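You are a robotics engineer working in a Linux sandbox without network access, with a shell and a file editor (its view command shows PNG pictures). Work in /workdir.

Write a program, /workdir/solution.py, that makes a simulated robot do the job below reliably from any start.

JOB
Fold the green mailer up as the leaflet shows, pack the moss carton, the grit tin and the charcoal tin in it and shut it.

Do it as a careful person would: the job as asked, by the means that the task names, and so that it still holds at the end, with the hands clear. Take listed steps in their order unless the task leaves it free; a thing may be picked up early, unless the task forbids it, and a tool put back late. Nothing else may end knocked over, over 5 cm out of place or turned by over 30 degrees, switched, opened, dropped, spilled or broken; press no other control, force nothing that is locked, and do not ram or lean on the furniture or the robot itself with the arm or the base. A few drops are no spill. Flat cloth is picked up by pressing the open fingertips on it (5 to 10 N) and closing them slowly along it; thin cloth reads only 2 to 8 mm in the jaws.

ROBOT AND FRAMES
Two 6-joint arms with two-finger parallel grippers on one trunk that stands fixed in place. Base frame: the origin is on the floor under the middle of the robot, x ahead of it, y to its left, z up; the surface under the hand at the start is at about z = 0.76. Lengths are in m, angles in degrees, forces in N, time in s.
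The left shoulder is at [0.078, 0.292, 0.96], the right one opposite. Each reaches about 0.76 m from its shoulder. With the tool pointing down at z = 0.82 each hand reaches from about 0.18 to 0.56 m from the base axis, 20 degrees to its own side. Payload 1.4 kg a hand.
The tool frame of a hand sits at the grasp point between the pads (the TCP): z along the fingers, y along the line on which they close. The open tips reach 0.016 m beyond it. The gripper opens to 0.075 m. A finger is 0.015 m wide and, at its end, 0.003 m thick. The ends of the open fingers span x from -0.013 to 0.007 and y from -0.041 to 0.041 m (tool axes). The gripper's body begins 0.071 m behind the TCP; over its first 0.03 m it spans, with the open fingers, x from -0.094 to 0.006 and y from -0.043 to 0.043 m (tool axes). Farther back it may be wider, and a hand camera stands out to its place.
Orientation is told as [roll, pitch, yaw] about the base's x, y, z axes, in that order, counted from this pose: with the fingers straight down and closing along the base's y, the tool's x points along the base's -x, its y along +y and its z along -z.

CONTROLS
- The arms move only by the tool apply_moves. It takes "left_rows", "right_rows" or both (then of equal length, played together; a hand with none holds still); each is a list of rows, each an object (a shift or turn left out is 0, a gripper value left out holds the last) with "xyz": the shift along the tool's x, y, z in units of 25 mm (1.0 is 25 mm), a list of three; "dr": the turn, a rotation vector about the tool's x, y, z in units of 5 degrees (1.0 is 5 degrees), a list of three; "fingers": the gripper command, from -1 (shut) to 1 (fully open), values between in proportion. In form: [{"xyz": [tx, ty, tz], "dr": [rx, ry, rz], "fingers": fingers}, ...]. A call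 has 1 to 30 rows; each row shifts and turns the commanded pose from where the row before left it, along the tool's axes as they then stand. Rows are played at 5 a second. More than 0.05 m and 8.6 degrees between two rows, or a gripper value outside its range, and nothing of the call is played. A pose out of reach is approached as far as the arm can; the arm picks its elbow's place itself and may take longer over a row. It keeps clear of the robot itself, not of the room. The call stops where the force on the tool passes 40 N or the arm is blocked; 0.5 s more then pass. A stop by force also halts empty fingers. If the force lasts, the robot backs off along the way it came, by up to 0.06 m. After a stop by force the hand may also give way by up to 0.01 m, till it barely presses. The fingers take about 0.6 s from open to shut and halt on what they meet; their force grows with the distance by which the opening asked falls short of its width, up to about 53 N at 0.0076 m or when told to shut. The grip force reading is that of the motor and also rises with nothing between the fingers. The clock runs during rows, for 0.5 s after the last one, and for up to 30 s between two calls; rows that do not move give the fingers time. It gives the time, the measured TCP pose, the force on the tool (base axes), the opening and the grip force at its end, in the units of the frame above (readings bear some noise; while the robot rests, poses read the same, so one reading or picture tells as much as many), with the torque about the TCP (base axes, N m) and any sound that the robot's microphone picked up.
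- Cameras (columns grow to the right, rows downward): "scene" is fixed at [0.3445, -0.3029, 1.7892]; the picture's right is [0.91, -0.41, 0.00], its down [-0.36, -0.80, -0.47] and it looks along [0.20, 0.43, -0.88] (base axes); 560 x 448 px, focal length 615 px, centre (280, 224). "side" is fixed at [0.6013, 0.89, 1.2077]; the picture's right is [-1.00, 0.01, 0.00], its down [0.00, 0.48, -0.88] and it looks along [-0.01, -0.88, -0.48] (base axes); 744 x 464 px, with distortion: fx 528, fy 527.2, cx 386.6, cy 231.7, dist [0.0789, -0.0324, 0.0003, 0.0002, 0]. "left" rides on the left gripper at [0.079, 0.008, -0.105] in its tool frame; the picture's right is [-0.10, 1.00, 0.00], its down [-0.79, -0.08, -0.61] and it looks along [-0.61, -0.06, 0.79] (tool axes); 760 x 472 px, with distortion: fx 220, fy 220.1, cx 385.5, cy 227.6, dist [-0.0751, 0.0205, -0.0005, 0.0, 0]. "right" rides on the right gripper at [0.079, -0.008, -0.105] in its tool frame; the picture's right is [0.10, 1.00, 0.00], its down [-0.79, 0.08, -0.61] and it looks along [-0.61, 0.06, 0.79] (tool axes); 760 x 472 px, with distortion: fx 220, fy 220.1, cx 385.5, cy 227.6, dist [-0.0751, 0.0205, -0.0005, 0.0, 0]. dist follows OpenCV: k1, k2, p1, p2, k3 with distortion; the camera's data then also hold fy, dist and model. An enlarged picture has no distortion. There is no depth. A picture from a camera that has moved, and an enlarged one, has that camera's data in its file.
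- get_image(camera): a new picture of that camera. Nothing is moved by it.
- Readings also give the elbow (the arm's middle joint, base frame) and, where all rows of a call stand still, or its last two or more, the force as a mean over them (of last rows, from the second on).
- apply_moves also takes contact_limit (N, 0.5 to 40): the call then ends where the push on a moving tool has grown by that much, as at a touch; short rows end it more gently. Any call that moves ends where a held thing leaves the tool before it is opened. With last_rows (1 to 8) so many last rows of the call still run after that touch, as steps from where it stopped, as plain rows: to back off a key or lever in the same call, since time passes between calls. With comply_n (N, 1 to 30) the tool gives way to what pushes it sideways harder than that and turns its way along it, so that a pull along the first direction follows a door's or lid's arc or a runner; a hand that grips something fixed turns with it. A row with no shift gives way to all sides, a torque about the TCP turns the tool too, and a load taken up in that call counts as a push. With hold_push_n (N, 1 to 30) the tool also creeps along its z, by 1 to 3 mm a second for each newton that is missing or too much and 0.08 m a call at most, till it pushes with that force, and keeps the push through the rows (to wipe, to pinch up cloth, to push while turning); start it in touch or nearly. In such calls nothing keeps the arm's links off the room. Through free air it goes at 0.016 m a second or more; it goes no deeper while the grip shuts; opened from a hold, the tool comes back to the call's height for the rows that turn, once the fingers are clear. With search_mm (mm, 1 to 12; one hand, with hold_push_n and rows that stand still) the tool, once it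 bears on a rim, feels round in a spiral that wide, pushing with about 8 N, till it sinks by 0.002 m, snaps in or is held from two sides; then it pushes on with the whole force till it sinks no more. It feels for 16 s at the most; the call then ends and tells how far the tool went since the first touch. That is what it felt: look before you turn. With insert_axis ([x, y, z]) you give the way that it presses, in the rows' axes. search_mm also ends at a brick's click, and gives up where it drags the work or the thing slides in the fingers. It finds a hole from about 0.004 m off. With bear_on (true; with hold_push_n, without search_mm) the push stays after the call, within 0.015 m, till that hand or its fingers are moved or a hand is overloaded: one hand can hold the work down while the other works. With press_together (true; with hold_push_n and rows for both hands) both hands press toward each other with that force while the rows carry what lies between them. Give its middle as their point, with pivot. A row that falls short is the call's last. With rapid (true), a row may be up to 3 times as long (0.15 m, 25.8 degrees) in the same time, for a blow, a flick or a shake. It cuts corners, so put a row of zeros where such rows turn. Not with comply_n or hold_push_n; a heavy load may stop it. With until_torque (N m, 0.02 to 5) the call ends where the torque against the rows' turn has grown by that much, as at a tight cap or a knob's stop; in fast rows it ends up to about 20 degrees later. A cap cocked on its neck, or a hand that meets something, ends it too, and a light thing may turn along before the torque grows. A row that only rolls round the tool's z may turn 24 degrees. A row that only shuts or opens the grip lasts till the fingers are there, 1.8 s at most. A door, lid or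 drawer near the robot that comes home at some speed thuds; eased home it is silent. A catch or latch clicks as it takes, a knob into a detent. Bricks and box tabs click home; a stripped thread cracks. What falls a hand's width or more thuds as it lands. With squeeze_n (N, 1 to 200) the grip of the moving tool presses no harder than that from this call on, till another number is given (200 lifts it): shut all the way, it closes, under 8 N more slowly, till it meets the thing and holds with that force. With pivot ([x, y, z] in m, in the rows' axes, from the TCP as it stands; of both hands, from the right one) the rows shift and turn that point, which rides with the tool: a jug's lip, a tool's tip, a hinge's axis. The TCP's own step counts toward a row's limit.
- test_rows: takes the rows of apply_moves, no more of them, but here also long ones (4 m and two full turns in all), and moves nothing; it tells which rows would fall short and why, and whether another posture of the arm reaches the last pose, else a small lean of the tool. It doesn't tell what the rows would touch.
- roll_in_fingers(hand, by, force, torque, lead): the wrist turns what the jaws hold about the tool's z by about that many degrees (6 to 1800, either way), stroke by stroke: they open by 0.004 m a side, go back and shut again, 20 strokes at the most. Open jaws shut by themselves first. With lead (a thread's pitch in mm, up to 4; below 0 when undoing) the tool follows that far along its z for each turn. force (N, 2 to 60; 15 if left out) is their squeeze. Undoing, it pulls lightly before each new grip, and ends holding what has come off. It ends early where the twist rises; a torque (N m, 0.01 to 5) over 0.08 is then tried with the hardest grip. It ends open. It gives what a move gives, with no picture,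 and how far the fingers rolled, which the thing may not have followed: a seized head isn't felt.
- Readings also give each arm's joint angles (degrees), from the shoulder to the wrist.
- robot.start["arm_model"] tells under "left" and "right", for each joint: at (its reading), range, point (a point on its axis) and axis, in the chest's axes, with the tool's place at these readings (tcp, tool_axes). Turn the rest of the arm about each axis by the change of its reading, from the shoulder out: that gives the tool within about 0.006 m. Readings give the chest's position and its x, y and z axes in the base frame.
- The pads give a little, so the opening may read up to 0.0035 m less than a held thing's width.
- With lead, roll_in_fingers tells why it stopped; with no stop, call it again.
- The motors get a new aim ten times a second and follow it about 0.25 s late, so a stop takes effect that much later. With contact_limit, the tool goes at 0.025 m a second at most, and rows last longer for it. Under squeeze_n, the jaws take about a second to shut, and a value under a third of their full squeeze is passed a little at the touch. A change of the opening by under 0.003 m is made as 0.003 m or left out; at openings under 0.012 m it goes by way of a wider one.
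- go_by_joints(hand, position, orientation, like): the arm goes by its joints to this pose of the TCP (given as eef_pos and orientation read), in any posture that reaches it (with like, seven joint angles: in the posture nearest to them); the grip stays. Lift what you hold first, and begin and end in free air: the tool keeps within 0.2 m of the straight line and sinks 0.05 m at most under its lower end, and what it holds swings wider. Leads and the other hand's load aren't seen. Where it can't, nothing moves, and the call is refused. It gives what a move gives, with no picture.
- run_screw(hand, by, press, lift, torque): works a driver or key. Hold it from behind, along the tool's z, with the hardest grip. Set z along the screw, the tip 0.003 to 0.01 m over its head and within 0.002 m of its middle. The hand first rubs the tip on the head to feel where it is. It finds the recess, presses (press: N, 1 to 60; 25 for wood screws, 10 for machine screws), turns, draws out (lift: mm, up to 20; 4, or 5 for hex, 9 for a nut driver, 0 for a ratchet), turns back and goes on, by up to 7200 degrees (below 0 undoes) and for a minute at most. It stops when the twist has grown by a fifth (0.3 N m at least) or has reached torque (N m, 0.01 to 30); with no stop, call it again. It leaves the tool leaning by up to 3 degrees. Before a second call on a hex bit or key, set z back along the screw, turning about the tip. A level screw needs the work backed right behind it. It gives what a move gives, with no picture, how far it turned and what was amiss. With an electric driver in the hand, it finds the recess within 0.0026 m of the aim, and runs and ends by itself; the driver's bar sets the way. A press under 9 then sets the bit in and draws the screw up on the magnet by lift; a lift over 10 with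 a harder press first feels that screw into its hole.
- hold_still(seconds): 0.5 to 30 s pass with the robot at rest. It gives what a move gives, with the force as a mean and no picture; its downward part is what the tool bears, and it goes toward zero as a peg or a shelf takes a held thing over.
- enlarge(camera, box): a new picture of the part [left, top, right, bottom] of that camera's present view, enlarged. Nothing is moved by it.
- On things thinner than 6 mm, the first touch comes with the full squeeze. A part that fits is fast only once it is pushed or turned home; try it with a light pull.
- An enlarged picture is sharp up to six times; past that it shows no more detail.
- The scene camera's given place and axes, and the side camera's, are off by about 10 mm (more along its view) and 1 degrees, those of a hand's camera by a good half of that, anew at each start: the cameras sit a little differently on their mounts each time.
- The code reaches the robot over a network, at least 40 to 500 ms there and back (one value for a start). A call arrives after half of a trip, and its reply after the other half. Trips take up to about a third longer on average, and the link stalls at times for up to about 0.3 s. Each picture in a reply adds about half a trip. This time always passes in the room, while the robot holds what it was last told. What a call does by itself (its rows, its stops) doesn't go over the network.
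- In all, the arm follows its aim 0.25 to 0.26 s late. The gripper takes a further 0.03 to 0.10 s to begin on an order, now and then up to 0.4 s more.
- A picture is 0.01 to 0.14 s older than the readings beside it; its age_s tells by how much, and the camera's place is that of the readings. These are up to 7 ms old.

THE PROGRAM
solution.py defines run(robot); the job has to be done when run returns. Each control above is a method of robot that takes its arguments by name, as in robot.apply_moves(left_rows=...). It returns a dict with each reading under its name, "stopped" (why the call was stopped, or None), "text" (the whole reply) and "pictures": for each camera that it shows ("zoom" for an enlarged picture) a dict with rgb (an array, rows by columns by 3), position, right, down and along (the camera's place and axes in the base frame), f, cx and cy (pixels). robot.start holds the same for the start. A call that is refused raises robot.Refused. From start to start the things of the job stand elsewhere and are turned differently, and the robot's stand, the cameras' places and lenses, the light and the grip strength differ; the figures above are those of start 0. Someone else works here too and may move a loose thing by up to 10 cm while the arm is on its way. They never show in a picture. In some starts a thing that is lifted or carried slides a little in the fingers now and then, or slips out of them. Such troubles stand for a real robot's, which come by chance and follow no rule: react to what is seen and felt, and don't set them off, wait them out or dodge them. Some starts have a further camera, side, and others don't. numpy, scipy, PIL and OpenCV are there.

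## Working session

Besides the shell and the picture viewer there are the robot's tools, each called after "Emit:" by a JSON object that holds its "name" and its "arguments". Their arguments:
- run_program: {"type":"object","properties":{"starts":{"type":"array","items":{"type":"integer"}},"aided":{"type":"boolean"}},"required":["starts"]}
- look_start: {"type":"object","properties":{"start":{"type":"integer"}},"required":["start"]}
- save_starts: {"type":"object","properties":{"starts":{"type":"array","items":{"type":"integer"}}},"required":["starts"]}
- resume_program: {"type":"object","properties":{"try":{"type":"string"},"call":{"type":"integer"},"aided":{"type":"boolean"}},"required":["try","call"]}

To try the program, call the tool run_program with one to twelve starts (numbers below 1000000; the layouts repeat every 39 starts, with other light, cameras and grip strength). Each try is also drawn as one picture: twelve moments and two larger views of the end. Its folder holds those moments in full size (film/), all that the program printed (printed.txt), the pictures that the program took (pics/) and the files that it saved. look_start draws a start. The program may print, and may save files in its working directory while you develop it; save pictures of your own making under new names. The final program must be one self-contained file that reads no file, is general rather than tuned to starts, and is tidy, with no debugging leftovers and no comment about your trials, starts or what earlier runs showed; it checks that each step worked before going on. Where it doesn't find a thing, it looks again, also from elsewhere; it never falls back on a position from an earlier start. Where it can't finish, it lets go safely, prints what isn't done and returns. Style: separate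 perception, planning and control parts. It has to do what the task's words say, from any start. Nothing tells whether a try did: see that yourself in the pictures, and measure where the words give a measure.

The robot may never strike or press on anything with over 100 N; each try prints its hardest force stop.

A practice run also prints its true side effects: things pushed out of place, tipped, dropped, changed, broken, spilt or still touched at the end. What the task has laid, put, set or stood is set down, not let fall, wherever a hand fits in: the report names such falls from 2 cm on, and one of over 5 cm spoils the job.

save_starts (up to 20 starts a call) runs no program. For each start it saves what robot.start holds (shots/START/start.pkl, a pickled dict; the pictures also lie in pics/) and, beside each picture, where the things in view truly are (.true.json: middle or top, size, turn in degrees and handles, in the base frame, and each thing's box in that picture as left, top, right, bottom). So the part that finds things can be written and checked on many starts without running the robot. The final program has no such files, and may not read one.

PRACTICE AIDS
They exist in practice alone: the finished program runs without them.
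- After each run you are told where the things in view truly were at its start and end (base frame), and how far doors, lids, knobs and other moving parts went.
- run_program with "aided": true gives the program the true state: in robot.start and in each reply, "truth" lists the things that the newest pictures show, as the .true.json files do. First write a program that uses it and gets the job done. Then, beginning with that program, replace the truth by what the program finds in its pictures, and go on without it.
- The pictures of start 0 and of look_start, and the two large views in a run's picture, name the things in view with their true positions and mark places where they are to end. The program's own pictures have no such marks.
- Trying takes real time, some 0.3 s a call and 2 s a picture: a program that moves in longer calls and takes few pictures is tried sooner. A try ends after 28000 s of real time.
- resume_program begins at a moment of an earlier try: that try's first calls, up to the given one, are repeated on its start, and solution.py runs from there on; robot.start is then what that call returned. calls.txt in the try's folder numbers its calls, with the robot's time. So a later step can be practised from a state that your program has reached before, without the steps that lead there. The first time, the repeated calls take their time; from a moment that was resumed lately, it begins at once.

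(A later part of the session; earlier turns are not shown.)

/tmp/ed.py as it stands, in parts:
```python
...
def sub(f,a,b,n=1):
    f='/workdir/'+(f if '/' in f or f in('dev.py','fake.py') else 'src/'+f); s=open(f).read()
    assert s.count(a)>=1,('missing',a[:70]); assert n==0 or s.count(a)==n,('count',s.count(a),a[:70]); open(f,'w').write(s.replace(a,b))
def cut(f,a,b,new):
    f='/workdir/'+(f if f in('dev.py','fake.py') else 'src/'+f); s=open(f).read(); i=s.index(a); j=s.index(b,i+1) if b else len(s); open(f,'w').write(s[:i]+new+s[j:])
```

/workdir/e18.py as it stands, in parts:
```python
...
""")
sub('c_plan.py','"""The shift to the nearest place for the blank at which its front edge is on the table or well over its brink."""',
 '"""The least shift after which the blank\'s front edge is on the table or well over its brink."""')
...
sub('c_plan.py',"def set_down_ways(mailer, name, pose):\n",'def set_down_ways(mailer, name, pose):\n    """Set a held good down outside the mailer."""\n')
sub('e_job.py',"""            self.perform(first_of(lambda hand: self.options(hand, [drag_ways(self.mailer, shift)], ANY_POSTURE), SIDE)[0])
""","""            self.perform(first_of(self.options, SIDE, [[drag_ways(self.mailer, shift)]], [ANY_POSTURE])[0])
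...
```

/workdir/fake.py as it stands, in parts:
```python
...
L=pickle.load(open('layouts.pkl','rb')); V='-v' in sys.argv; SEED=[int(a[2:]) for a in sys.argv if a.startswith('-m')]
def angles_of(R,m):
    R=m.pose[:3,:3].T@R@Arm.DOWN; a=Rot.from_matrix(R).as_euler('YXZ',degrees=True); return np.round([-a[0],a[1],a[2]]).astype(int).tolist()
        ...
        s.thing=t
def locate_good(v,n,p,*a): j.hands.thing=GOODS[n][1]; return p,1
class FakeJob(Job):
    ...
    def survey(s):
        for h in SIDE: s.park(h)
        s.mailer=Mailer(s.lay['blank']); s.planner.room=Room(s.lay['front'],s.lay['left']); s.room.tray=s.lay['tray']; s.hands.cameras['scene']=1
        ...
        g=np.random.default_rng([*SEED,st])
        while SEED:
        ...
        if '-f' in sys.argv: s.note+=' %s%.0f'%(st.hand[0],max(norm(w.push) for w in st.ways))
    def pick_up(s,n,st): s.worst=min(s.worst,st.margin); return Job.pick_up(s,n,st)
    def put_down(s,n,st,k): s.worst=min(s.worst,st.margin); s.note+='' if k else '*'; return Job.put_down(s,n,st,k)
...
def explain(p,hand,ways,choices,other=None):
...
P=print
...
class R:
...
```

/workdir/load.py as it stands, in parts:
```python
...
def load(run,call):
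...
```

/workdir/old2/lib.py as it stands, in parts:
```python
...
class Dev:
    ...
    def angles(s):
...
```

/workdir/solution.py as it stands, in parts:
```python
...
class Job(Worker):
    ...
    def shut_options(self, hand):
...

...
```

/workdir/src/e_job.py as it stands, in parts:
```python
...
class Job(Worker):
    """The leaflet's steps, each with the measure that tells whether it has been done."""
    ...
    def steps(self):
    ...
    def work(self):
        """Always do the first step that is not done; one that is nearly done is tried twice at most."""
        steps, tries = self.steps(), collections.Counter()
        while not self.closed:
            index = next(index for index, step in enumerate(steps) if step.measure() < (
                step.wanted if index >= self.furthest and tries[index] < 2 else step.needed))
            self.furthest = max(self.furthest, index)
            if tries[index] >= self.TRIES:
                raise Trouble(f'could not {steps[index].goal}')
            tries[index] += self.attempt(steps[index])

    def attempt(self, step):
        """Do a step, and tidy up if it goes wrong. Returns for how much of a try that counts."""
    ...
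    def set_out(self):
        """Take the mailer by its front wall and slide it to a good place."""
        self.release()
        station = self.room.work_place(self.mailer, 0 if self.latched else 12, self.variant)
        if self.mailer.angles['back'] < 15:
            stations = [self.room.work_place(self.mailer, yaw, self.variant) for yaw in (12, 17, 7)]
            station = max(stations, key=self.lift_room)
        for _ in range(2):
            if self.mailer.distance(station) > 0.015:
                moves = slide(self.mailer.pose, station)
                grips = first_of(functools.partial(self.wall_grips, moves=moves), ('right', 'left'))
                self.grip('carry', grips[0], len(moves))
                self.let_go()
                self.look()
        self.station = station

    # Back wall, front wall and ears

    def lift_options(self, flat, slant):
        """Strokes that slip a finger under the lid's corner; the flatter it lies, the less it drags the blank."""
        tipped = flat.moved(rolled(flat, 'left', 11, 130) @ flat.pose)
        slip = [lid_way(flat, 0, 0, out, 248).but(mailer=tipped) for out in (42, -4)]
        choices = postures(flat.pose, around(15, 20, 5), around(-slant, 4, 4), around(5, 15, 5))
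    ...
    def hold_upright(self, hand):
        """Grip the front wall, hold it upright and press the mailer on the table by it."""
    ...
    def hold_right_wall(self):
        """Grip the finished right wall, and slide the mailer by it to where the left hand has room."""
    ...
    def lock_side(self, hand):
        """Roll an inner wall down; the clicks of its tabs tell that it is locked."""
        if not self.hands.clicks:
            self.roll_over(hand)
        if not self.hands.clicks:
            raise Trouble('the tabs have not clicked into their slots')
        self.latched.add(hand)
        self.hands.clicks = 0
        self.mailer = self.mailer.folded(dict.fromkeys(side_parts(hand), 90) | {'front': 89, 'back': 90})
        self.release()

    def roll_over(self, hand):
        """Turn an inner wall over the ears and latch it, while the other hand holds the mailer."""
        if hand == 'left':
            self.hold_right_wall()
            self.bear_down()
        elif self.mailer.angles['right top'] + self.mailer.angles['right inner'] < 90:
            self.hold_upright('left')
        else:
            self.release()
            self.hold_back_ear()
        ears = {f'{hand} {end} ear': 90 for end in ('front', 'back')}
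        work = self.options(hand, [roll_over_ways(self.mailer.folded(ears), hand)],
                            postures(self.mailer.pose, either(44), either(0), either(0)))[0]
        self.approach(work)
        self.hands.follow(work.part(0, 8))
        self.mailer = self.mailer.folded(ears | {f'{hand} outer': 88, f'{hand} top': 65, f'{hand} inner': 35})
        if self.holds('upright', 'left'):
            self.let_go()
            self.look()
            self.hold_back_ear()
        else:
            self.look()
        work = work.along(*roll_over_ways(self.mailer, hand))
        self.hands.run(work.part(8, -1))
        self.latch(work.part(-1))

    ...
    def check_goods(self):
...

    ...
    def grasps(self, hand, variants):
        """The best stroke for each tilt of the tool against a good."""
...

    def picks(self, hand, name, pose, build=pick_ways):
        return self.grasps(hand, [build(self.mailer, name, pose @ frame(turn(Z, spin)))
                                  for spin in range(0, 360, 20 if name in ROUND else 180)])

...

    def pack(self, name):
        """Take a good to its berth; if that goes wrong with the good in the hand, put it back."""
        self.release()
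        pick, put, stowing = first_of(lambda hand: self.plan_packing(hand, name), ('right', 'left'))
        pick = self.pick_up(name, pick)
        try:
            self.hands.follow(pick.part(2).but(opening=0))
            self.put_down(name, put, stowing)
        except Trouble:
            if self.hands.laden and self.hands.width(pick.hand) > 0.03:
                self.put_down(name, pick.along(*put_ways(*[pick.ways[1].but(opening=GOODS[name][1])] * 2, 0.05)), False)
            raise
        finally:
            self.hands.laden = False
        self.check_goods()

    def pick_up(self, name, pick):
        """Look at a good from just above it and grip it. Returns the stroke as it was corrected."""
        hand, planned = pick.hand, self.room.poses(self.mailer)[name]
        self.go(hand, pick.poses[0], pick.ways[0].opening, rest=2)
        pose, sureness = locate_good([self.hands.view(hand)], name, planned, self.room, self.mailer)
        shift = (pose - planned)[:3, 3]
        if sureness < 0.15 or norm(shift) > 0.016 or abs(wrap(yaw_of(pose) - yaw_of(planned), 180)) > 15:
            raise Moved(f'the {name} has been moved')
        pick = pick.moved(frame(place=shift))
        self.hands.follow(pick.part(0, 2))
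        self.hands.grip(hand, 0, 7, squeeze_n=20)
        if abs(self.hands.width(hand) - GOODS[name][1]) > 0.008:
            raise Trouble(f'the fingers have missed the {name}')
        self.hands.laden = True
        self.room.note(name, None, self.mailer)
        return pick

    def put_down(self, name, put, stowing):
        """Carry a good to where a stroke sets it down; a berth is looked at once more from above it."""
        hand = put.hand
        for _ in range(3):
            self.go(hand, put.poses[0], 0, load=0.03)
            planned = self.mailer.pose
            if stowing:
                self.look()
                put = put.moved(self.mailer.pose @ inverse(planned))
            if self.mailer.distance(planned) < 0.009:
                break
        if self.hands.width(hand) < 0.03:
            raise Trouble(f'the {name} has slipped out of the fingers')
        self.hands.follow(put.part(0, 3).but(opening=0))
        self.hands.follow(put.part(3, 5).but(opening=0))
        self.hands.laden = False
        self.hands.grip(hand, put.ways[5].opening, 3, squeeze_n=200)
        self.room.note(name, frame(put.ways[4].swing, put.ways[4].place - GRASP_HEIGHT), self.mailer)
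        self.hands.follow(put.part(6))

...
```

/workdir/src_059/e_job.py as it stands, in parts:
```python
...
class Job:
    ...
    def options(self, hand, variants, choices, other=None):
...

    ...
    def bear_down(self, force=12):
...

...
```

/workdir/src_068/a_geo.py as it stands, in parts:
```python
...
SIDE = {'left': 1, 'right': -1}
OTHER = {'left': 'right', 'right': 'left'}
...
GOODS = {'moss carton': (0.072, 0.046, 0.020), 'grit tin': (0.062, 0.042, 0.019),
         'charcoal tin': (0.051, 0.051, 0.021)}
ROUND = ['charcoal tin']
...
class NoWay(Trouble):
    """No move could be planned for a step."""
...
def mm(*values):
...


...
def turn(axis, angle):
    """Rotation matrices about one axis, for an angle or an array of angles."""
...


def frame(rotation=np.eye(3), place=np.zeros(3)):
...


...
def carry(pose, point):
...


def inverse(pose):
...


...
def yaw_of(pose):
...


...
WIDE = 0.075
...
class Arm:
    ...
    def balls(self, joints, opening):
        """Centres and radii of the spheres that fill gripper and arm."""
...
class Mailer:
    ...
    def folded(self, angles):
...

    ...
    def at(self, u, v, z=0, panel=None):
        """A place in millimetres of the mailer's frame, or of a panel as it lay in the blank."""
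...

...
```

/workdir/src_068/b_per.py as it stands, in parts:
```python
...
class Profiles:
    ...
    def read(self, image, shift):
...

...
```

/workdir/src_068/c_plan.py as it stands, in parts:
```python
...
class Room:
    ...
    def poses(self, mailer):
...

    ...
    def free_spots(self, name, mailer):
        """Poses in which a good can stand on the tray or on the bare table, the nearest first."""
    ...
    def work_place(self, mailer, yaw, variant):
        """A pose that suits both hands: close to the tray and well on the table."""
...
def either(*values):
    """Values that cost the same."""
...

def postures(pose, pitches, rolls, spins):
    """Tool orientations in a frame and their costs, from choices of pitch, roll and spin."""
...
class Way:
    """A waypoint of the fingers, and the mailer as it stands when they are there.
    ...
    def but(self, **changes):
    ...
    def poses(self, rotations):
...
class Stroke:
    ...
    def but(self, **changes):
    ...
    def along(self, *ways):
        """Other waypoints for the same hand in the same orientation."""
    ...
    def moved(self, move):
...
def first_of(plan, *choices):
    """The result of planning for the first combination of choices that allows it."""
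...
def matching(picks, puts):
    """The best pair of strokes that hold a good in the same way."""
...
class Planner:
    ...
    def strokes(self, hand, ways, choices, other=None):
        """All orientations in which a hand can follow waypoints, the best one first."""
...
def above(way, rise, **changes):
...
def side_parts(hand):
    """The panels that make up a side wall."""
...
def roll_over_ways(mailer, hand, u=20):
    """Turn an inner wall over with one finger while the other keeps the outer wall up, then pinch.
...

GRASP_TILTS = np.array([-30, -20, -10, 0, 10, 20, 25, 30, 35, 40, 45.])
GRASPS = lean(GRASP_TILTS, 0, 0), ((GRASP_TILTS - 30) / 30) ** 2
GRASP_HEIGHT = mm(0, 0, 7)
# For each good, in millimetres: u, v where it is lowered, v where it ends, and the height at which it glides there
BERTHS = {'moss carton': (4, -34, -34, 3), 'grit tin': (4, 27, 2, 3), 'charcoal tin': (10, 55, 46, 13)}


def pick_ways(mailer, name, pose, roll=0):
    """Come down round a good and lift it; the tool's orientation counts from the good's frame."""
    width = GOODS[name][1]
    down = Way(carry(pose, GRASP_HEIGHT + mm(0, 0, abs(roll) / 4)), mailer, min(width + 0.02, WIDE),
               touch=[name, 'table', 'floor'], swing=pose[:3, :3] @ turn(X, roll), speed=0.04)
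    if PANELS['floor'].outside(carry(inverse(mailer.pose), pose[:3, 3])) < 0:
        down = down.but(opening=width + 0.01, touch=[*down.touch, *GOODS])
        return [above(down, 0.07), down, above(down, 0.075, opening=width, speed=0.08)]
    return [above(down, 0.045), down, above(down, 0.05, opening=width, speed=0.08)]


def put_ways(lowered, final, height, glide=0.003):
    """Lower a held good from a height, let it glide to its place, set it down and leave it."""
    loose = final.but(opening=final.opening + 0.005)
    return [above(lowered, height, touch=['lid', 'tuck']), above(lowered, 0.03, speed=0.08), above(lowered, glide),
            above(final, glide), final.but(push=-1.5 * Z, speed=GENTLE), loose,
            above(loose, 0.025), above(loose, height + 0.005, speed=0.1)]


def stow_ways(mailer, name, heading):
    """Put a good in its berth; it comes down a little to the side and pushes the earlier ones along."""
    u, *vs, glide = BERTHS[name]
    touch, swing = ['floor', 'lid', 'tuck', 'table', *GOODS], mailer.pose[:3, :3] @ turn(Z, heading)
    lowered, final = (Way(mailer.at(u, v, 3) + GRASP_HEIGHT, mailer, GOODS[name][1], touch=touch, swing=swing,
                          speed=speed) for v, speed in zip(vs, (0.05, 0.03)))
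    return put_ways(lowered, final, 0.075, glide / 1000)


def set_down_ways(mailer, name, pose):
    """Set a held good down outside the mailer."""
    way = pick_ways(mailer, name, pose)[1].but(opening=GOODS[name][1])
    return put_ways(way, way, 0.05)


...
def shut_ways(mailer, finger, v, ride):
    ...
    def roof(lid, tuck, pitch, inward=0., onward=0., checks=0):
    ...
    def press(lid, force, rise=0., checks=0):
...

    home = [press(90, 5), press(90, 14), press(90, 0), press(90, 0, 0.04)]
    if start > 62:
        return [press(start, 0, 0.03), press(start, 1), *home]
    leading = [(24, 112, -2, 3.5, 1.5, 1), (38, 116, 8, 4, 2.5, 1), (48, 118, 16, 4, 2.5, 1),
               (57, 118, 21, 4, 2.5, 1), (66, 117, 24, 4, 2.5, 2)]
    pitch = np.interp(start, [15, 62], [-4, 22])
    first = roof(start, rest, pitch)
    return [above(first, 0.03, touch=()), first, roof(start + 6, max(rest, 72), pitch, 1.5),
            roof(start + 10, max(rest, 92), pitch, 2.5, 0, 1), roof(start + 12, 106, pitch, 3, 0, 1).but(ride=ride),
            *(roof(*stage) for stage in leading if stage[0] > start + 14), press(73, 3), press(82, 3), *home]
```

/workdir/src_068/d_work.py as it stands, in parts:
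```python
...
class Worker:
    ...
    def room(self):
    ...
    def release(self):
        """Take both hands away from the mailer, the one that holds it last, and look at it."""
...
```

```bash
cd /workdir && export OMP_NUM_THREADS=1 && cat > e19.py <<'EOF'
from ed import *
sub('c_plan.py', """GRASP_TILTS = np.array([-30, -20,""", """GRASP_TILTS = np.array([-40, -35, -30, -20,""")
sub('c_plan.py', """GRASP_HEIGHT = mm(0, 0, 7)
""", """# The last good is held higher up, so that the slanted fingers do not crowd the others against the wall
GRASP_POINTS = {'moss carton': mm(0, 0, 7), 'grit tin': mm(0, 0, 7), 'charcoal tin': mm(0, 0, 11)}
""")
sub('c_plan.py', "'charcoal tin': (10, 55, 46, 13)}", "'charcoal tin': (10, 55, 47, 10)}")
sub('c_plan.py', """def pick_ways(mailer, name, pose, roll=0):
    \"\"\"Come down round a good and lift it; the tool's orientation counts from the good's frame.\"\"\"
    width = GOODS[name][1]
    down = Way(carry(pose, GRASP_HEIGHT + mm(0, 0, abs(roll) / 4)), mailer, min(width + 0.02, WIDE),
               touch=[name, 'table', 'floor'], swing=pose[:3, :3] @ turn(X, roll), speed=0.04)
""", """def pick_ways(mailer, name, pose, roll=0, by_ends=False):
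    \"\"\"Come down round a good's sides or ends and lift it; the tool's orientation counts from the good's frame.\"\"\"
    width = GOODS[name][0 if by_ends else 1]
    down = Way(carry(pose, GRASP_POINTS[name] + mm(0, 0, abs(roll) / 4)), mailer, min(width + 0.02, WIDE), speed=0.04,
               touch=[name, 'table', 'floor'], swing=pose[:3, :3] @ turn(Z, 90 * by_ends) @ turn(X, roll))
""")
sub('c_plan.py', """Way(mailer.at(u, v, 3) + GRASP_HEIGHT, mailer, GOODS[name][1], touch=touch, swing=swing,""",
 """Way(mailer.at(u, v, 3) + GRASP_POINTS[name], mailer, GOODS[name][1], touch=touch, swing=swing,""")
sub('c_plan.py', """def set_down_ways(mailer, name, pose):
    \"\"\"Set a held good down outside the mailer.\"\"\"
    way = pick_ways(mailer, name, pose)[1].but(opening=GOODS[name][1])
    return put_ways(way, way, 0.05)
""", """def set_down_ways(pick):
    \"\"\"Set a held good down outside the mailer, where it would be picked up by these waypoints.\"\"\"
    way = pick[1].but(opening=pick[2].opening)
    return put_ways(way, way, 0.05)
""")
cut('e_job.py', "    def picks(self, hand", "    def pack(self, name)", '''    def picks(self, hand, name, pose, roll=0, by_ends=False, build=list):
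        return self.grasps(hand, [build(pick_ways(self.mailer, name, pose @ frame(turn(Z, spin)), roll, by_ends))
                                  for spin in range(0, 360, 20 if name in ROUND else 180)])

    def plan_packing(self, hand, name, by_ends=False):
        """Strokes that pick a good up and stow it, or else set it down where it can be picked up so."""
        headings = -SIDE[hand] * np.arange(25, 56, 5) if name in ROUND else [0]
        stows = self.grasps(hand, [stow_ways(self.mailer, name, heading) for heading in headings])
        pose = self.room.poses(self.mailer)[name]
        picks = first_of(lambda roll: self.picks(hand, name, pose, roll, by_ends), (0, 7, -7, 14, -14))
        if not by_ends:
            with contextlib.suppress(NoWay):
                return *matching(picks, stows), True
        for spot in itertools.islice(self.room.free_spots(name, self.mailer), 80):
            with contextlib.suppress(NoWay):
                matching(self.picks(hand, name, spot), stows)
                return *matching(picks, self.picks(hand, name, spot, 0, by_ends, set_down_ways)), False
        raise NoWay(f'the {name} is out of reach')

''')
sub('e_job.py', """        pick, put, stowing = first_of(lambda hand: self.plan_packing(hand, name), ('right', 'left'))
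""", """        grips = (False, True) if GOODS[name][1] < GOODS[name][0] < WIDE - 0.01 else (False,)
        pick, put, stowing = first_of(self.plan_packing, ('right', 'left'), [name], grips)
""")
sub('e_job.py', "pick.along(*put_ways(*[pick.ways[1].but(opening=GOODS[name][1])] * 2, 0.05)), False)", "pick.along(*set_down_ways(pick.ways)), False)")
sub('e_job.py', "abs(self.hands.width(hand) - GOODS[name][1]) > 0.008", "abs(self.hands.width(hand) - pick.ways[2].opening) > 0.008")
sub('e_job.py', "put.ways[4].place - GRASP_HEIGHT)", "put.ways[4].place - GRASP_POINTS[name])")
sub('e_job.py', """            tries[index] += self.attempt(steps[index])
""", """            tries[index] += self.attempt(steps[index]) / (1 if index == self.furthest else 2)
""")
EOF
python3 e19.py && cat > t30.py <<'EOF'
import sys
src=open('fake.py').read().split("for st in map(int")[0]
exec(src)
class J(FakeJob):
    def roll_over(s,hand):
        if hand=='left': s.hold_right_wall(); s.bear_down()
        else: s.hold_upright('left')
        P(st,hand,'hold',angles_of(s.hold.stroke.rotation,s.mailer),np.round(carry(inverse(s.mailer.pose),s.hold.way.place)*1000),np.round(s.mailer.pose[:2,3]*1000),round(yaw_of(s.mailer.pose)))
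        ears = {f'{hand} {end} ear': 90 for end in ('front', 'back')}
        for o,t,i,ex in ((20,0,0,{}),(30,0,0,{}),(40,0,0,{}),(40,15,5,{}),(30,40,5,{}),(50,5,0,{}),(40,0,0,{'back':65}),(40,0,0,{'lid':-8}),(40,0,0,{'lid':15}),(40,0,0,{hand+' wing':8}),(40,0,0,{'front':84})):
            if hand=='left' and 'back' in ex: ex={'back':93}
            m=s.mailer.folded(ears|{hand+' outer':o,hand+' top':t,hand+' inner':i}|ex)
            a=(hand,roll_over_ways(m,hand),postures(m.pose,either(44),either(0),either(0)),s.hands.balls(OTHER[hand]))
            P('   ',o,t,i,ex,len(s.planner.strokes(*a)),explain(s.planner,*a))
        Job.roll_over(s,hand)
for st in map(int,sys.argv[1].split(',')):
    r=R(); r.start=pickle.load(open(f'shots/{st}/start.pkl','rb')); j=J(r); j.hands.__class__=FakeHands; j.lay=L[st]; out=[]
    try: j.work(); j.release()
    except Trouble as e: out.append('FAILED %s'%e)
    P(st,np.round(j.mailer.pose[:2,3]*1000),'%.0fs'%j.hands.t,' '.join(out),flush=True)
EOF
sed -i 's/j.hands.thing=GOODS\[n\]\[1\]; return p,1/j.hands.thing=j.span; return p,1/; s/def pick_up(s,n,st): s.worst/def pick_up(s,n,st): s.span=st.ways[2].opening; s.note+=" w%.0f%s"%(s.span*1000,angles_of(st.ways[1].swing@st.rotation,Mailer(np.eye(4)))) if "-g" in sys.argv else ""; s.worst/' fake.py
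python3 t30.py 28 -e -g > f1.txt 2>&1 & python3 t30.py 26 -g > f2.txt 2>&1; wait; cat f1.txt f2.txt
```

```text
28 right hold [0, -32, -90] [-57.  45.  37.] [410.  90.] 17
    20 0 0 {} 1 best [44, 0, 0]: 12:right top=-5 12:right outer=-4 12:right inner=-4 11:right top=-2 11:right inner=-2
    30 0 0 {} 1 best [44, 0, 0]: 12:right top=-5 12:right outer=-4 12:right inner=-4 11:right top=-2 11:right inner=-2
    40 0 0 {} 1 best [44, 0, 0]: 12:right top=-5 12:right outer=-4 12:right inner=-4 11:right top=-2 11:right inner=-2
    40 15 5 {} 1 best [44, 0, 0]: 12:right top=-5 12:right outer=-4 12:right inner=-4 11:right top=-2 11:right inner=-2
    30 40 5 {} 1 best [44, 0, 0]: 12:right top=-5 12:right outer=-4 12:right inner=-4 11:right top=-2 11:right inner=-2
    50 5 0 {} 1 best [44, 0, 0]: 12:right top=-5 12:right outer=-4 12:right inner=-4 11:right top=-2 11:right inner=-2
    40 0 0 {'back': 65} 1 best [44, 0, 0]: 12:right top=-5 12:right outer=-4 12:right inner=-4 11:right top=-2 11:right inner=-2
    40 0 0 {'lid': -8} 1 best [44, 0, 0]: 12:right top=-5 12:right outer=-4 12:right inner=-4 11:right top=-2 11:right inner=-2
    40 0 0 {'lid': 15} 0 best [44, 0, 0]: 12:tuck=-20 11:tuck=-19 10:tuck=-18 8:tuck=-17 9:lid/f=-15
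    40 0 0 {'right wing': 8} 1 best [44, 0, 0]: 12:right top=-5 12:right outer=-4 12:right inner=-4 11:right top=-2 11:right inner=-2
    40 0 0 {'front': 84} 1 best [44, 0, 0]: 12:right top=-5 12:right outer=-4 12:right inner=-4 12:right front ear=-3 11:right top=-2
28 left hold [39, 11, 13] [  0. -90.  32.] [410.  25.] 0
    20 0 0 {} 1 best [44, 0, 0]: 12:left top=-5 12:left outer=-4 12:left inner=-4 11:left top=-2 11:left inner=-2
    30 0 0 {} 1 best [44, 0, 0]: 12:left top=-5 12:left outer=-4 12:left inner=-4 11:left top=-2 11:left inner=-2
    40 0 0 {} 1 best [44, 0, 0]: 12:left top=-5 12:left outer=-4 12:left inner=-4 11:left top=-2 11:left inner=-2
    40 15 5 {} 1 best [44, 0, 0]: 12:left top=-5 12:left outer=-4 12:left inner=-4 11:left top=-2 11:left inner=-2
    30 40 5 {} 1 best [44, 0, 0]: 12:left top=-5 12:left outer=-4 12:left inner=-4 11:left top=-2 11:left inner=-2
    50 5 0 {} 1 best [44, 0, 0]: 12:left top=-5 12:left outer=-4 12:left inner=-4 11:left top=-2 11:left inner=-2
    40 0 0 {'back': 93} 1 best [44, 0, 0]: 12:left top=-5 12:left outer=-4 12:left inner=-4 11:left top=-2 11:left inner=-2
    40 0 0 {'lid': -8} 1 best [44, 0, 0]: 12:left top=-5 12:left outer=-4 12:left inner=-4 11:left top=-2 11:left inner=-2
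    40 0 0 {'lid': 15} 0 best [44, 0, 0]: 6:tuck=-21 12:tuck=-19 11:tuck=-18 7:tuck=-17 8:tuck=-17
    40 0 0 {'left wing': 8} 1 best [44, 0, 0]: 12:left top=-5 12:left outer=-4 12:left inner=-4 11:left top=-2 11:left inner=-2
    40 0 0 {'front': 84} 1 best [44, 0, 0]: 12:left top=-5 12:left outer=-4 12:left inner=-4 12:left front ear=-3 11:left top=-2
28 [410.  25.] 709s tlbe-6 lriw-5 lliw-5 pmc w46[1, 30, 88] pgt w62[-35, -3, 5]* pgt w42[-6, -29, -102] pct w51[16, -31, -60]-4
26 right hold [0, -32, -90] [-57.  45.  37.] [380. 225.] 12
    20 0 0 {} 1 best [44, 0, 0]: 12:right top=-5 12:right outer=-4 12:right inner=-4 11:right top=-2 11:right inner=-2
    30 0 0 {} 1 best [44, 0, 0]: 12:right top=-5 12:right outer=-4 12:right inner=-4 11:right top=-2 11:right inner=-2
    40 0 0 {} 1 best [44, 0, 0]: 12:right top=-5 12:right outer=-4 12:right inner=-4 11:right top=-2 11:right inner=-2
    40 15 5 {} 1 best [44, 0, 0]: 12:right top=-5 12:right outer=-4 12:right inner=-4 11:right top=-2 11:right inner=-2
    30 40 5 {} 1 best [44, 0, 0]: 12:right top=-5 12:right outer=-4 12:right inner=-4 11:right top=-2 11:right inner=-2
    50 5 0 {} 1 best [44, 0, 0]: 12:right top=-5 12:right outer=-4 12:right inner=-4 11:right top=-2 11:right inner=-2
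    40 0 0 {'back': 65} 1 best [44, 0, 0]: 12:right top=-5 12:right outer=-4 12:right inner=-4 11:right top=-2 11:right inner=-2
    40 0 0 {'lid': -8} 1 best [44, 0, 0]: 12:right top=-5 12:right outer=-4 12:right inner=-4 11:right top=-2 11:right inner=-2
    40 0 0 {'lid': 15} 0 best [44, 0, 0]: 8:tuck=-17 9:lid/f=-15 8:lid/f=-14 8:tuck/f=-14 9:right wing/f=-13
    40 0 0 {'right wing': 8} 1 best [44, 0, 0]: 12:right top=-5 12:right outer=-4 12:right inner=-4 11:right top=-2 11:right inner=-2
    40 0 0 {'front': 84} 1 best [44, 0, 0]: 12:right top=-5 12:right outer=-4 12:right inner=-4 12:right front ear=-3 11:right top=-2
26 left hold [39, 8, 9] [ -0. -90.  32.] [396. 110.] 0
    20 0 0 {} 1 best [44, 0, 0]: 12:left top=-5 12:left outer=-4 12:left inner=-4 11:left top=-2 11:left inner=-2
    30 0 0 {} 1 best [44, 0, 0]: 12:left top=-5 12:left outer=-4 12:left inner=-4 11:left top=-2 11:left inner=-2
    40 0 0 {} 1 best [44, 0, 0]: 12:left top=-5 12:left outer=-4 12:left inner=-4 11:left top=-2 11:left inner=-2
    40 15 5 {} 1 best [44, 0, 0]: 12:left top=-5 12:left outer=-4 12:left inner=-4 11:left top=-2 11:left inner=-2
    30 40 5 {} 1 best [44, 0, 0]: 12:left top=-5 12:left outer=-4 12:left inner=-4 11:left top=-2 11:left inner=-2
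    50 5 0 {} 1 best [44, 0, 0]: 12:left top=-5 12:left outer=-4 12:left inner=-4 11:left top=-2 11:left inner=-2
    40 0 0 {'back': 93} 1 best [44, 0, 0]: 12:left top=-5 12:left outer=-4 12:left inner=-4 11:left top=-2 11:left inner=-2
    40 0 0 {'lid': -8} 1 best [44, 0, 0]: 12:left top=-5 12:left outer=-4 12:left inner=-4 11:left top=-2 11:left inner=-2
    40 0 0 {'lid': 15} 0 best [44, 0, 0]: 6:tuck=-21 12:tuck=-21 11:tuck=-19 10:tuck=-17 7:tuck=-17
    40 0 0 {'left wing': 8} 1 best [44, 0, 0]: 12:left top=-5 12:left outer=-4 12:left inner=-4 11:left top=-2 11:left inner=-2
    40 0 0 {'front': 84} 1 best [44, 0, 0]: 12:left top=-5 12:left outer=-4 12:left inner=-4 12:left front ear=-3 11:left top=-2
26 [396. 110.] 688s lriw-5 lliw-5 pmc w46[-3, 30, 97] pgt w42[-10, 34, 107] pct w51[-9, 34, 106]-4/6s
```

```bash
cd /workdir && export OMP_NUM_THREADS=1 && cat > e20.py <<'EOF'
from ed import *
sub('e_job.py', """        work = self.options(hand, [roll_over_ways(self.mailer.folded(ears), hand)],
""", """        yielding = {'lid': self.mailer.angles['lid'] - 10}  # a lid that leans forward gives way to the hand
        work = self.options(hand, [roll_over_ways(self.mailer.folded(ears | yielding), hand)],
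""")
sub('e_job.py', """        self.station = station

    # Back wall""", """        self.station = station

    def start_afresh(self):
        \"\"\"Go on at the best work place, once the steps that needed another one are done.\"\"\"
        if self.variant:
            self.station, self.variant = None, 0

    # Back wall""")
sub('e_job.py', """| {'front': 89, 'back': 90})
        self.release()
""", """| {'front': 89, 'back': 90})
        self.release()
        self.start_afresh()
""")
sub('e_job.py', """            self.hands.laden = False
        self.check_goods()
""", """            self.hands.laden = False
        self.check_goods()
        if len(self.room.contents) == len(GOODS):
            self.start_afresh()
""")
sub('c_plan.py', """    return [above(first, 0.03, touch=()), first, roof(start + 6, max(rest, 72), pitch, 1.5),
            roof(start + 10, max(rest, 92), pitch, 2.5, 0, 1), roof(start + 12, 106, pitch, 3, 0, 1).but(ride=ride),
            *(roof(*stage) for stage in leading if stage[0] > start + 14), press(73, 3), press(82, 3), *home]""",
"""    lids = np.minimum(start + np.array([6, 10, 12]), [62, 61, 58])  # the tuck has to swing over the front wall
    return [above(first, 0.03, touch=()), first, roof(lids[0], max(rest, 72), pitch, 1.5),
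            roof(lids[1], max(rest, 92), pitch, 2.5, 0, 1), roof(lids[2], 106, pitch, 3, 0, 1).but(ride=ride),
            *(roof(*stage) for stage in leading if stage[0] > min(start + 14, 50)), press(73, 3), press(82, 3), *home]""")
EOF
python3 e20.py; cat src/d_ctl.py; for s in 29 30 34; do cat runs/068_start$s/printed.txt; done
```

```text
# ======================================================================================
# Control
# ======================================================================================

class Bump(Trouble):
    """A move was stopped before its end."""


class Hands:
    """Moves the two hands through true poses with given pushes, and takes the pictures."""

    def __init__(self, robot):
        self.robot, self.reading = robot, robot.start
        self.arms = {hand: Arm(hand) for hand in SIDE}
        self.aim = {hand: self.read_pose(hand) for hand in SIDE}
        self.opening = {hand: self.reading[f'{hand}_opening'] for hand in SIDE}
        self.push = {hand: np.zeros(3) for hand in SIDE}
        self.adrift = set(SIDE)  # the hands whose commanded pose is only roughly known
        self.cameras = {}
        self.clicks = 0  # heard since the last wall was locked
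        self.laden = False

    def read_pose(self, hand):
        roll, pitch, yaw = self.reading[f'{hand}_orientation']
        return frame(turn(Z, yaw) @ turn(Y, pitch) @ turn(X, roll) @ Arm.DOWN,
                     self.reading[f'{hand}_eef_pos'])

    def joints(self, hand):
        return self.arms[hand].true_joints(self.read_pose(hand), -self.push[hand])

    def pose(self, hand):
        return self.arms[hand].true_pose(self.read_pose(hand), -self.push[hand])

    def tip(self, hand, point=TIP):
        return carry(self.pose(hand), point)

    def force(self, hand, point=TIP):
        arm = self.arms[hand]
        return arm.exerted(arm.solve(self.aim[hand]), arm.solve(self.read_pose(hand)), point)

    def astray(self, hand):
        """Whether a free hand rests further from its aim than friction explains."""
        step = difference(self.aim[hand], self.read_pose(hand))
        return norm(step[:3]) > 0.006 or norm(step[3:]) > 1.5

    def width(self, hand):
        return self.reading[f'{hand}_opening']

    def balls(self, hand):
        return self.arms[hand].balls(self.joints(hand), self.width(hand))

    def view(self, camera, box=None):
        """A new picture, with the camera's pose as far as it has been measured."""
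        if box is None:
            picture = self.robot.get_image(camera=camera)['pictures'][camera]
        else:
            picture = self.robot.enlarge(camera=camera, box=box)['pictures']['zoom']
        view = View(picture)
        if camera in self.cameras:
            view.pose = self.cameras[camera]
        elif camera in SIDE and self.arms[camera].mount is not None:
            view.pose = self.pose(camera) @ self.arms[camera].mount
            view.doubt = np.r_[[0.002] * 3, [0.5] * 3]
        view.blockers = tuple(np.concatenate(part) for part in zip(*map(self.balls, SIDE)))
        return view

    def send(self, **arguments):
        """Make one call of rows; returns why it was stopped, if it was."""
        try:
            self.reading = self.robot.apply_moves(**arguments)
        except self.robot.Refused as refusal:
            return f'refused: {refusal}'
        self.clicks += (self.reading.get('heard') or '').count('click')
        return self.reading['stopped'] or ''

    def play(self, steps, rest=2, **options):
        """Play each hand's list of (motors' aim, opening), one row for each, and let them rest."""
        rows = {}
        for hand, aims in steps.items():
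            rows[hand] = []
            for aim, opening in aims:
                pose = self.arms[hand].forward(aim)
                step = difference(self.aim[hand], pose)
                rows[hand].append({'xyz': (step[:3] / 0.025).tolist(), 'dr': (step[3:] / 5).tolist(),
                                   'fingers': float(np.clip(2 * opening / WIDE - 1, -1, 1))})
                self.aim[hand], self.opening[hand] = pose, opening
        count = max(map(len, rows.values())) + rest
        for first in range(0, count, 30):
            reason = self.send(**options, **{f'{hand}_rows': (part + [{}] * count)[first:min(first + 30, count)]
                                             for hand, part in rows.items()})
            if reason or 'approached as far as' in self.reading['text']:
                meant = {hand: [(self.arms[hand].solve(self.aim[hand]), self.opening[hand])] for hand in SIDE}
                for hand in SIDE if reason else rows:
                    self.aim[hand] = self.read_pose(hand)
                    self.adrift.add(hand)
                if 'left the tool' in reason and not self.laden:
                    row = re.search(r'row (\d+)', reason)
                    done = first + (max(int(row.group(1)), 1) if row else 30)
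                    return self.resume(meant | steps, done, rest, **options)
                for hand in SIDE if reason else rows:
                    self.push[hand] = np.zeros(3)
                raise Bump(reason or 'a pose was out of reach')

    def anchor(self, hand, place):
        """Make a commanded pose certain again: go by the joints to a place close by, pointing down."""
        with contextlib.suppress(self.robot.Refused):
            self.reading = self.robot.go_by_joints(hand=hand, position=place.tolist(), orientation=[0, 0, 0],
                                                   like=list(self.reading[f'{hand}_joint angles']))
            if not self.reading['stopped']:
                self.aim[hand] = frame(Arm.DOWN, place)
                self.adrift.discard(hand)

    def resume(self, steps, done, rest, **options):
        """Go on with steps that were cut short because card slid in the fingers."""
        left = {}
        for hand, aims in steps.items():
            (aim, opening), *later = aims[min(done, len(aims)) - 1:]
            start = self.arms[hand].solve(self.aim[hand])
            count = int(3 * self.rows_between(hand, start, aim)) + 1
            left[hand] = [(joints, opening) for joints in np.linspace(start, aim, count + 1)[1:]] + later
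        self.play(left, rest, **options)

    def rows_between(self, hand, start, end):
        step = difference(*self.arms[hand].forward(np.array([start, end])))
        return max(norm(step[:3]) / 0.036, norm(step[3:]) / 7.5)

    def travel(self, hand, path, opening, rest=1):
        """Follow closely spaced joint angles through free air."""
        arm = self.arms[hand]
        aims = np.clip(arm.motor_aim(arm.base @ arm.forward(path[1:])), Arm.LOW, Arm.HIGH)
        aims = np.vstack([arm.solve(self.aim[hand]), aims])
        times = np.cumsum([0] + [self.rows_between(hand, a, b) + 1e-6 for a, b in zip(aims, aims[1:])])
        count = int(times[-1] + 3)
        speeds = np.minimum(1, 0.35 * np.minimum(np.arange(count) + 1, count - np.arange(count)))
        ticks = np.cumsum(speeds) / speeds.sum() * times[-1]
        self.push[hand] = np.zeros(3)
        self.play({hand: [(np.array([np.interp(t, times, column) for column in aims.T]), opening)
                          for t in ticks]}, rest)

    def follow(self, *strokes, rest=2, **options):
        """Run strokes of one hand or of both, waypoint by waypoint and in step."""
        steps = {stroke.hand: [] for stroke in strokes}
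        last = {hand: (self.arms[hand].solve(self.aim[hand]), self.opening[hand]) for hand in steps}
        for index in range(len(strokes[0].ways)):
            goals, count = {}, 1
            for stroke in strokes:
                hand, way, arm = stroke.hand, stroke.ways[index], self.arms[stroke.hand]
                aim = arm.motor_aim(stroke.poses[index], way.push, way.point)
                if np.isnan(aim).any():
                    raise NoWay('a pose is out of reach')
                goals[hand], self.push[hand] = (aim, way.opening), way.push
                travel = norm(carry(arm.forward(aim) - arm.forward(last[hand][0]), TIP))
                count = max(count, self.rows_between(hand, last[hand][0], aim), 5 * travel / way.speed - 0.2)
            for hand, goal in goals.items():
                steps[hand] += zip(*(np.linspace(a, b, int(np.ceil(count)) + 1)[1:]
                                     for a, b in zip(last[hand], goal)))
            last = goals
        self.play(steps, rest, **options)

    def reaches(self, stroke):
        arm = self.arms[stroke.hand]
        return all(arm.leeway(arm.motor_aim(pose, way.push, way.point)) > 1
                   for pose, way in zip(stroke.poses, stroke.ways))

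    def run(self, stroke, limit=np.inf):
        """Follow a stroke; at waypoints that are checked, make up for what the tip falls short, up to a limit."""
        done, shift = 0, np.zeros(3)
        for index, way in enumerate(stroke.ways):
            for _ in range(way.checks):
                part = stroke.part(min(done, index), index + 1)
                parts = [part.moved(frame(place=share * shift)) for share in (1, 0.5, 0)]
                self.follow(next(filter(self.reaches, parts), parts[-1]))
                done = index + 1
                short = carry(stroke.poses[index], way.point) - self.tip(stroke.hand, way.point)
                if norm(short) > limit or -(short + shift)[2] > way.ride:
                    raise Bump('the fingers are held back')
                if norm(short) < 0.003 or norm(self.force(stroke.hand, way.point) - way.push) > 7:
                    break
                shift = limited(shift + limited(short, 0.012), 0.028)
            if way.dwell:
                self.reading = self.robot.hold_still(seconds=way.dwell)
            if way.checks > 1:
                shift = np.zeros(3)
        if done < len(stroke.ways):
            self.follow(stroke.part(done))

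    def grip(self, hand, opening, rest=4, **options):
        self.play({hand: [(self.arms[hand].solve(self.aim[hand]), opening)]}, rest, **options)

    def ease(self, hand, pose):
        """Move slowly to a nearby pose with no push, or as far toward it as things allow."""
        with contextlib.suppress(Trouble):
            way = Way(carry(pose, TIP), None, self.opening[hand], speed=0.05)
            self.follow(Stroke(hand, [way], pose[:3, :3]), rest=1)

    def slacken(self, hand):
        """Take all load off a hand where it is, and loosen its grip."""
        if self.push[hand].any() or norm(self.force(hand)) > 6:
            self.ease(hand, self.pose(hand))
        width = self.width(hand)
        with contextlib.suppress(Trouble):
            self.grip(hand, min(width + 0.016, WIDE) if width > 0.001 else 0, 2, squeeze_n=200)
While trying to pack the charcoal tin: a pose was out of reach.
Giving up: could not shut the lid. Not done: shut the lid.
While trying to raise the front wall: stopped in row 15 (right hand): the force on the tool passed its limit at 40 N (the readings are from after the stop); the commanded pose is now the measured one.
While trying to set the mailer where both hands reach it: a pose was out of reach.
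While trying to pack the charcoal tin: a pose was out of reach.
While trying to pack the grit tin: stopped in row 5 (right hand): the held thing left the tool; the commanded pose is now the measured one.
While trying to pack the charcoal tin: the charcoal tin has been moved.
While trying to pack the charcoal tin: a pose was out of reach.
```

```bash
cd /workdir && export OMP_NUM_THREADS=1 && python3 - <<'EOF'
from ed import *
sub('c_plan.py', "above(loose, height + 0.005, speed=0.1)]", "above(loose, height, speed=0.1)]")
EOF
cat > t31.py <<'EOF'
import sys
src=open('fake.py').read().split("for st in map(int")[0]
exec(src)
for st in (26,34,0):
    r=R(); r.start=pickle.load(open(f'shots/{st}/start.pkl','rb')); j=FakeJob(r); j.hands.__class__=FakeHands; j.lay=L[st]; out=[]
    j.survey()
    for lid,tuck in ((10,55),(20,55),(30,55),(45,58),(54,60),(60,60)):
        m=j.mailer.folded({n:90 for h in SIDE for n in side_parts(h)}|{'front':89,'back':90,'lid':lid,'tuck':tuck,'left wing':87,'right wing':87})
        j.mailer=m.moved(j.room.work_place(m,0,0)); o=[]
        for h in ('right','left'):
            try: s=j.shut_options(h)[0]; o.append('%s m%.0f %s n%d'%(h,s.margin*1000,angles_of(s.rotation,j.mailer),len(s.ways)))
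            except NoWay: o.append(h+' NoWay')
        P(st,lid,o)
EOF
(python3 t31.py; python3 fake.py 29 -g -e) > f1.txt 2>&1 & python3 fake.py 37 -g > f2.txt 2>&1; wait; cat f1.txt f2.txt; ./mk final; awk 'length>120' solution.py; python3 -m pyflakes solution.py 2>&1 | head
```

```text
26 10 ['right m5 [0, 35, 90] n15', 'left m9 [0, -20, -90] n15']
26 20 ['right m10 [0, 25, 90] n15', 'left m11 [0, -20, -90] n15']
26 30 ['right m10 [0, 20, 90] n14', 'left m11 [0, -20, -90] n14']
26 45 ['right m11 [0, 20, 90] n13', 'left m11 [0, -20, -90] n13']
26 54 ['right m11 [0, 20, 90] n13', 'left m11 [0, -20, -90] n13']
26 60 ['right m11 [0, 20, 90] n13', 'left m11 [0, -20, -90] n13']
34 10 ['right m10 [0, 25, 90] n15', 'left m10 [0, -30, -90] n15']
34 20 ['right m11 [0, 20, 90] n15', 'left m11 [0, -20, -90] n15']
34 30 ['right m11 [0, 20, 90] n14', 'left m11 [0, -20, -90] n14']
34 45 ['right m11 [0, 20, 90] n13', 'left m11 [0, -20, -90] n13']
34 54 ['right m11 [0, 20, 90] n13', 'left m11 [0, -20, -90] n13']
34 60 ['right m11 [0, 20, 90] n13', 'left m11 [0, -20, -90] n13']
0 10 ['right m2 [0, 40, 90] n15', 'left m10 [0, -30, -90] n15']
0 20 ['right m8 [0, 30, 90] n15', 'left m11 [0, -20, -90] n15']
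0 30 ['right m9 [0, 20, 90] n14', 'left m11 [0, -20, -90] n14']
0 45 ['right m11 [0, 20, 90] n13', 'left m11 [0, -20, -90] n13']
0 54 ['right m11 [0, 20, 90] n13', 'left m11 [0, -20, -90] n13']
0 60 ['right m11 [0, 20, 90] n13', 'left m11 [0, -20, -90] n13']
29 [410.  25.] 665s tlbe-3 lriw-5 lliw-5 pmc w46[-10, 28, 111] pgt w42[17, -31, -59]/7s pct w51[26, -24, -39]-4
37 [408.  75.] 810s tlbe-5 tlfe!go:go/18s lriw!options:ranked/6s lriw-5 lliw-5 pmc w46[17, -25, -53] pgt w42[13, -15, -47]* pgt w42[24, -19, -36] pct w51[35, -6, -8]-4
python3.13: No module named pyflakes
```

```bash
cd /workdir && export OMP_NUM_THREADS=1 && cp -r src src_069 && cp solution.py final_069.py && timeout 100 python3 /tmp/finaltest.py 2>&1 | tail -5; diff final_068.py solution.py | grep -c '^>'
```

```text
perception same: True
While trying to find the mailer and the goods: the mailer is not seen as it should be.
While trying to find the mailer and the goods: the mailer is not seen as it should be.
Giving up: could not find the mailer and the goods. Not done: find the mailer and the goods; raise the front wall; set the mailer where both hands reach it; lift the lid; raise the back wall; stand the front wall upright; turn the left back ear in; turn the left front ear in; turn the right back ear in; turn the right front ear in; raise the right side wall; lock the right inner wall; raise the left side wall; lock the left inner wall; find the goods; pack the moss carton; pack the grit tin; pack the charcoal tin; bend the tuck flap; bend the right wing; bend the left wing; shut the lid.
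calls 18
44
```

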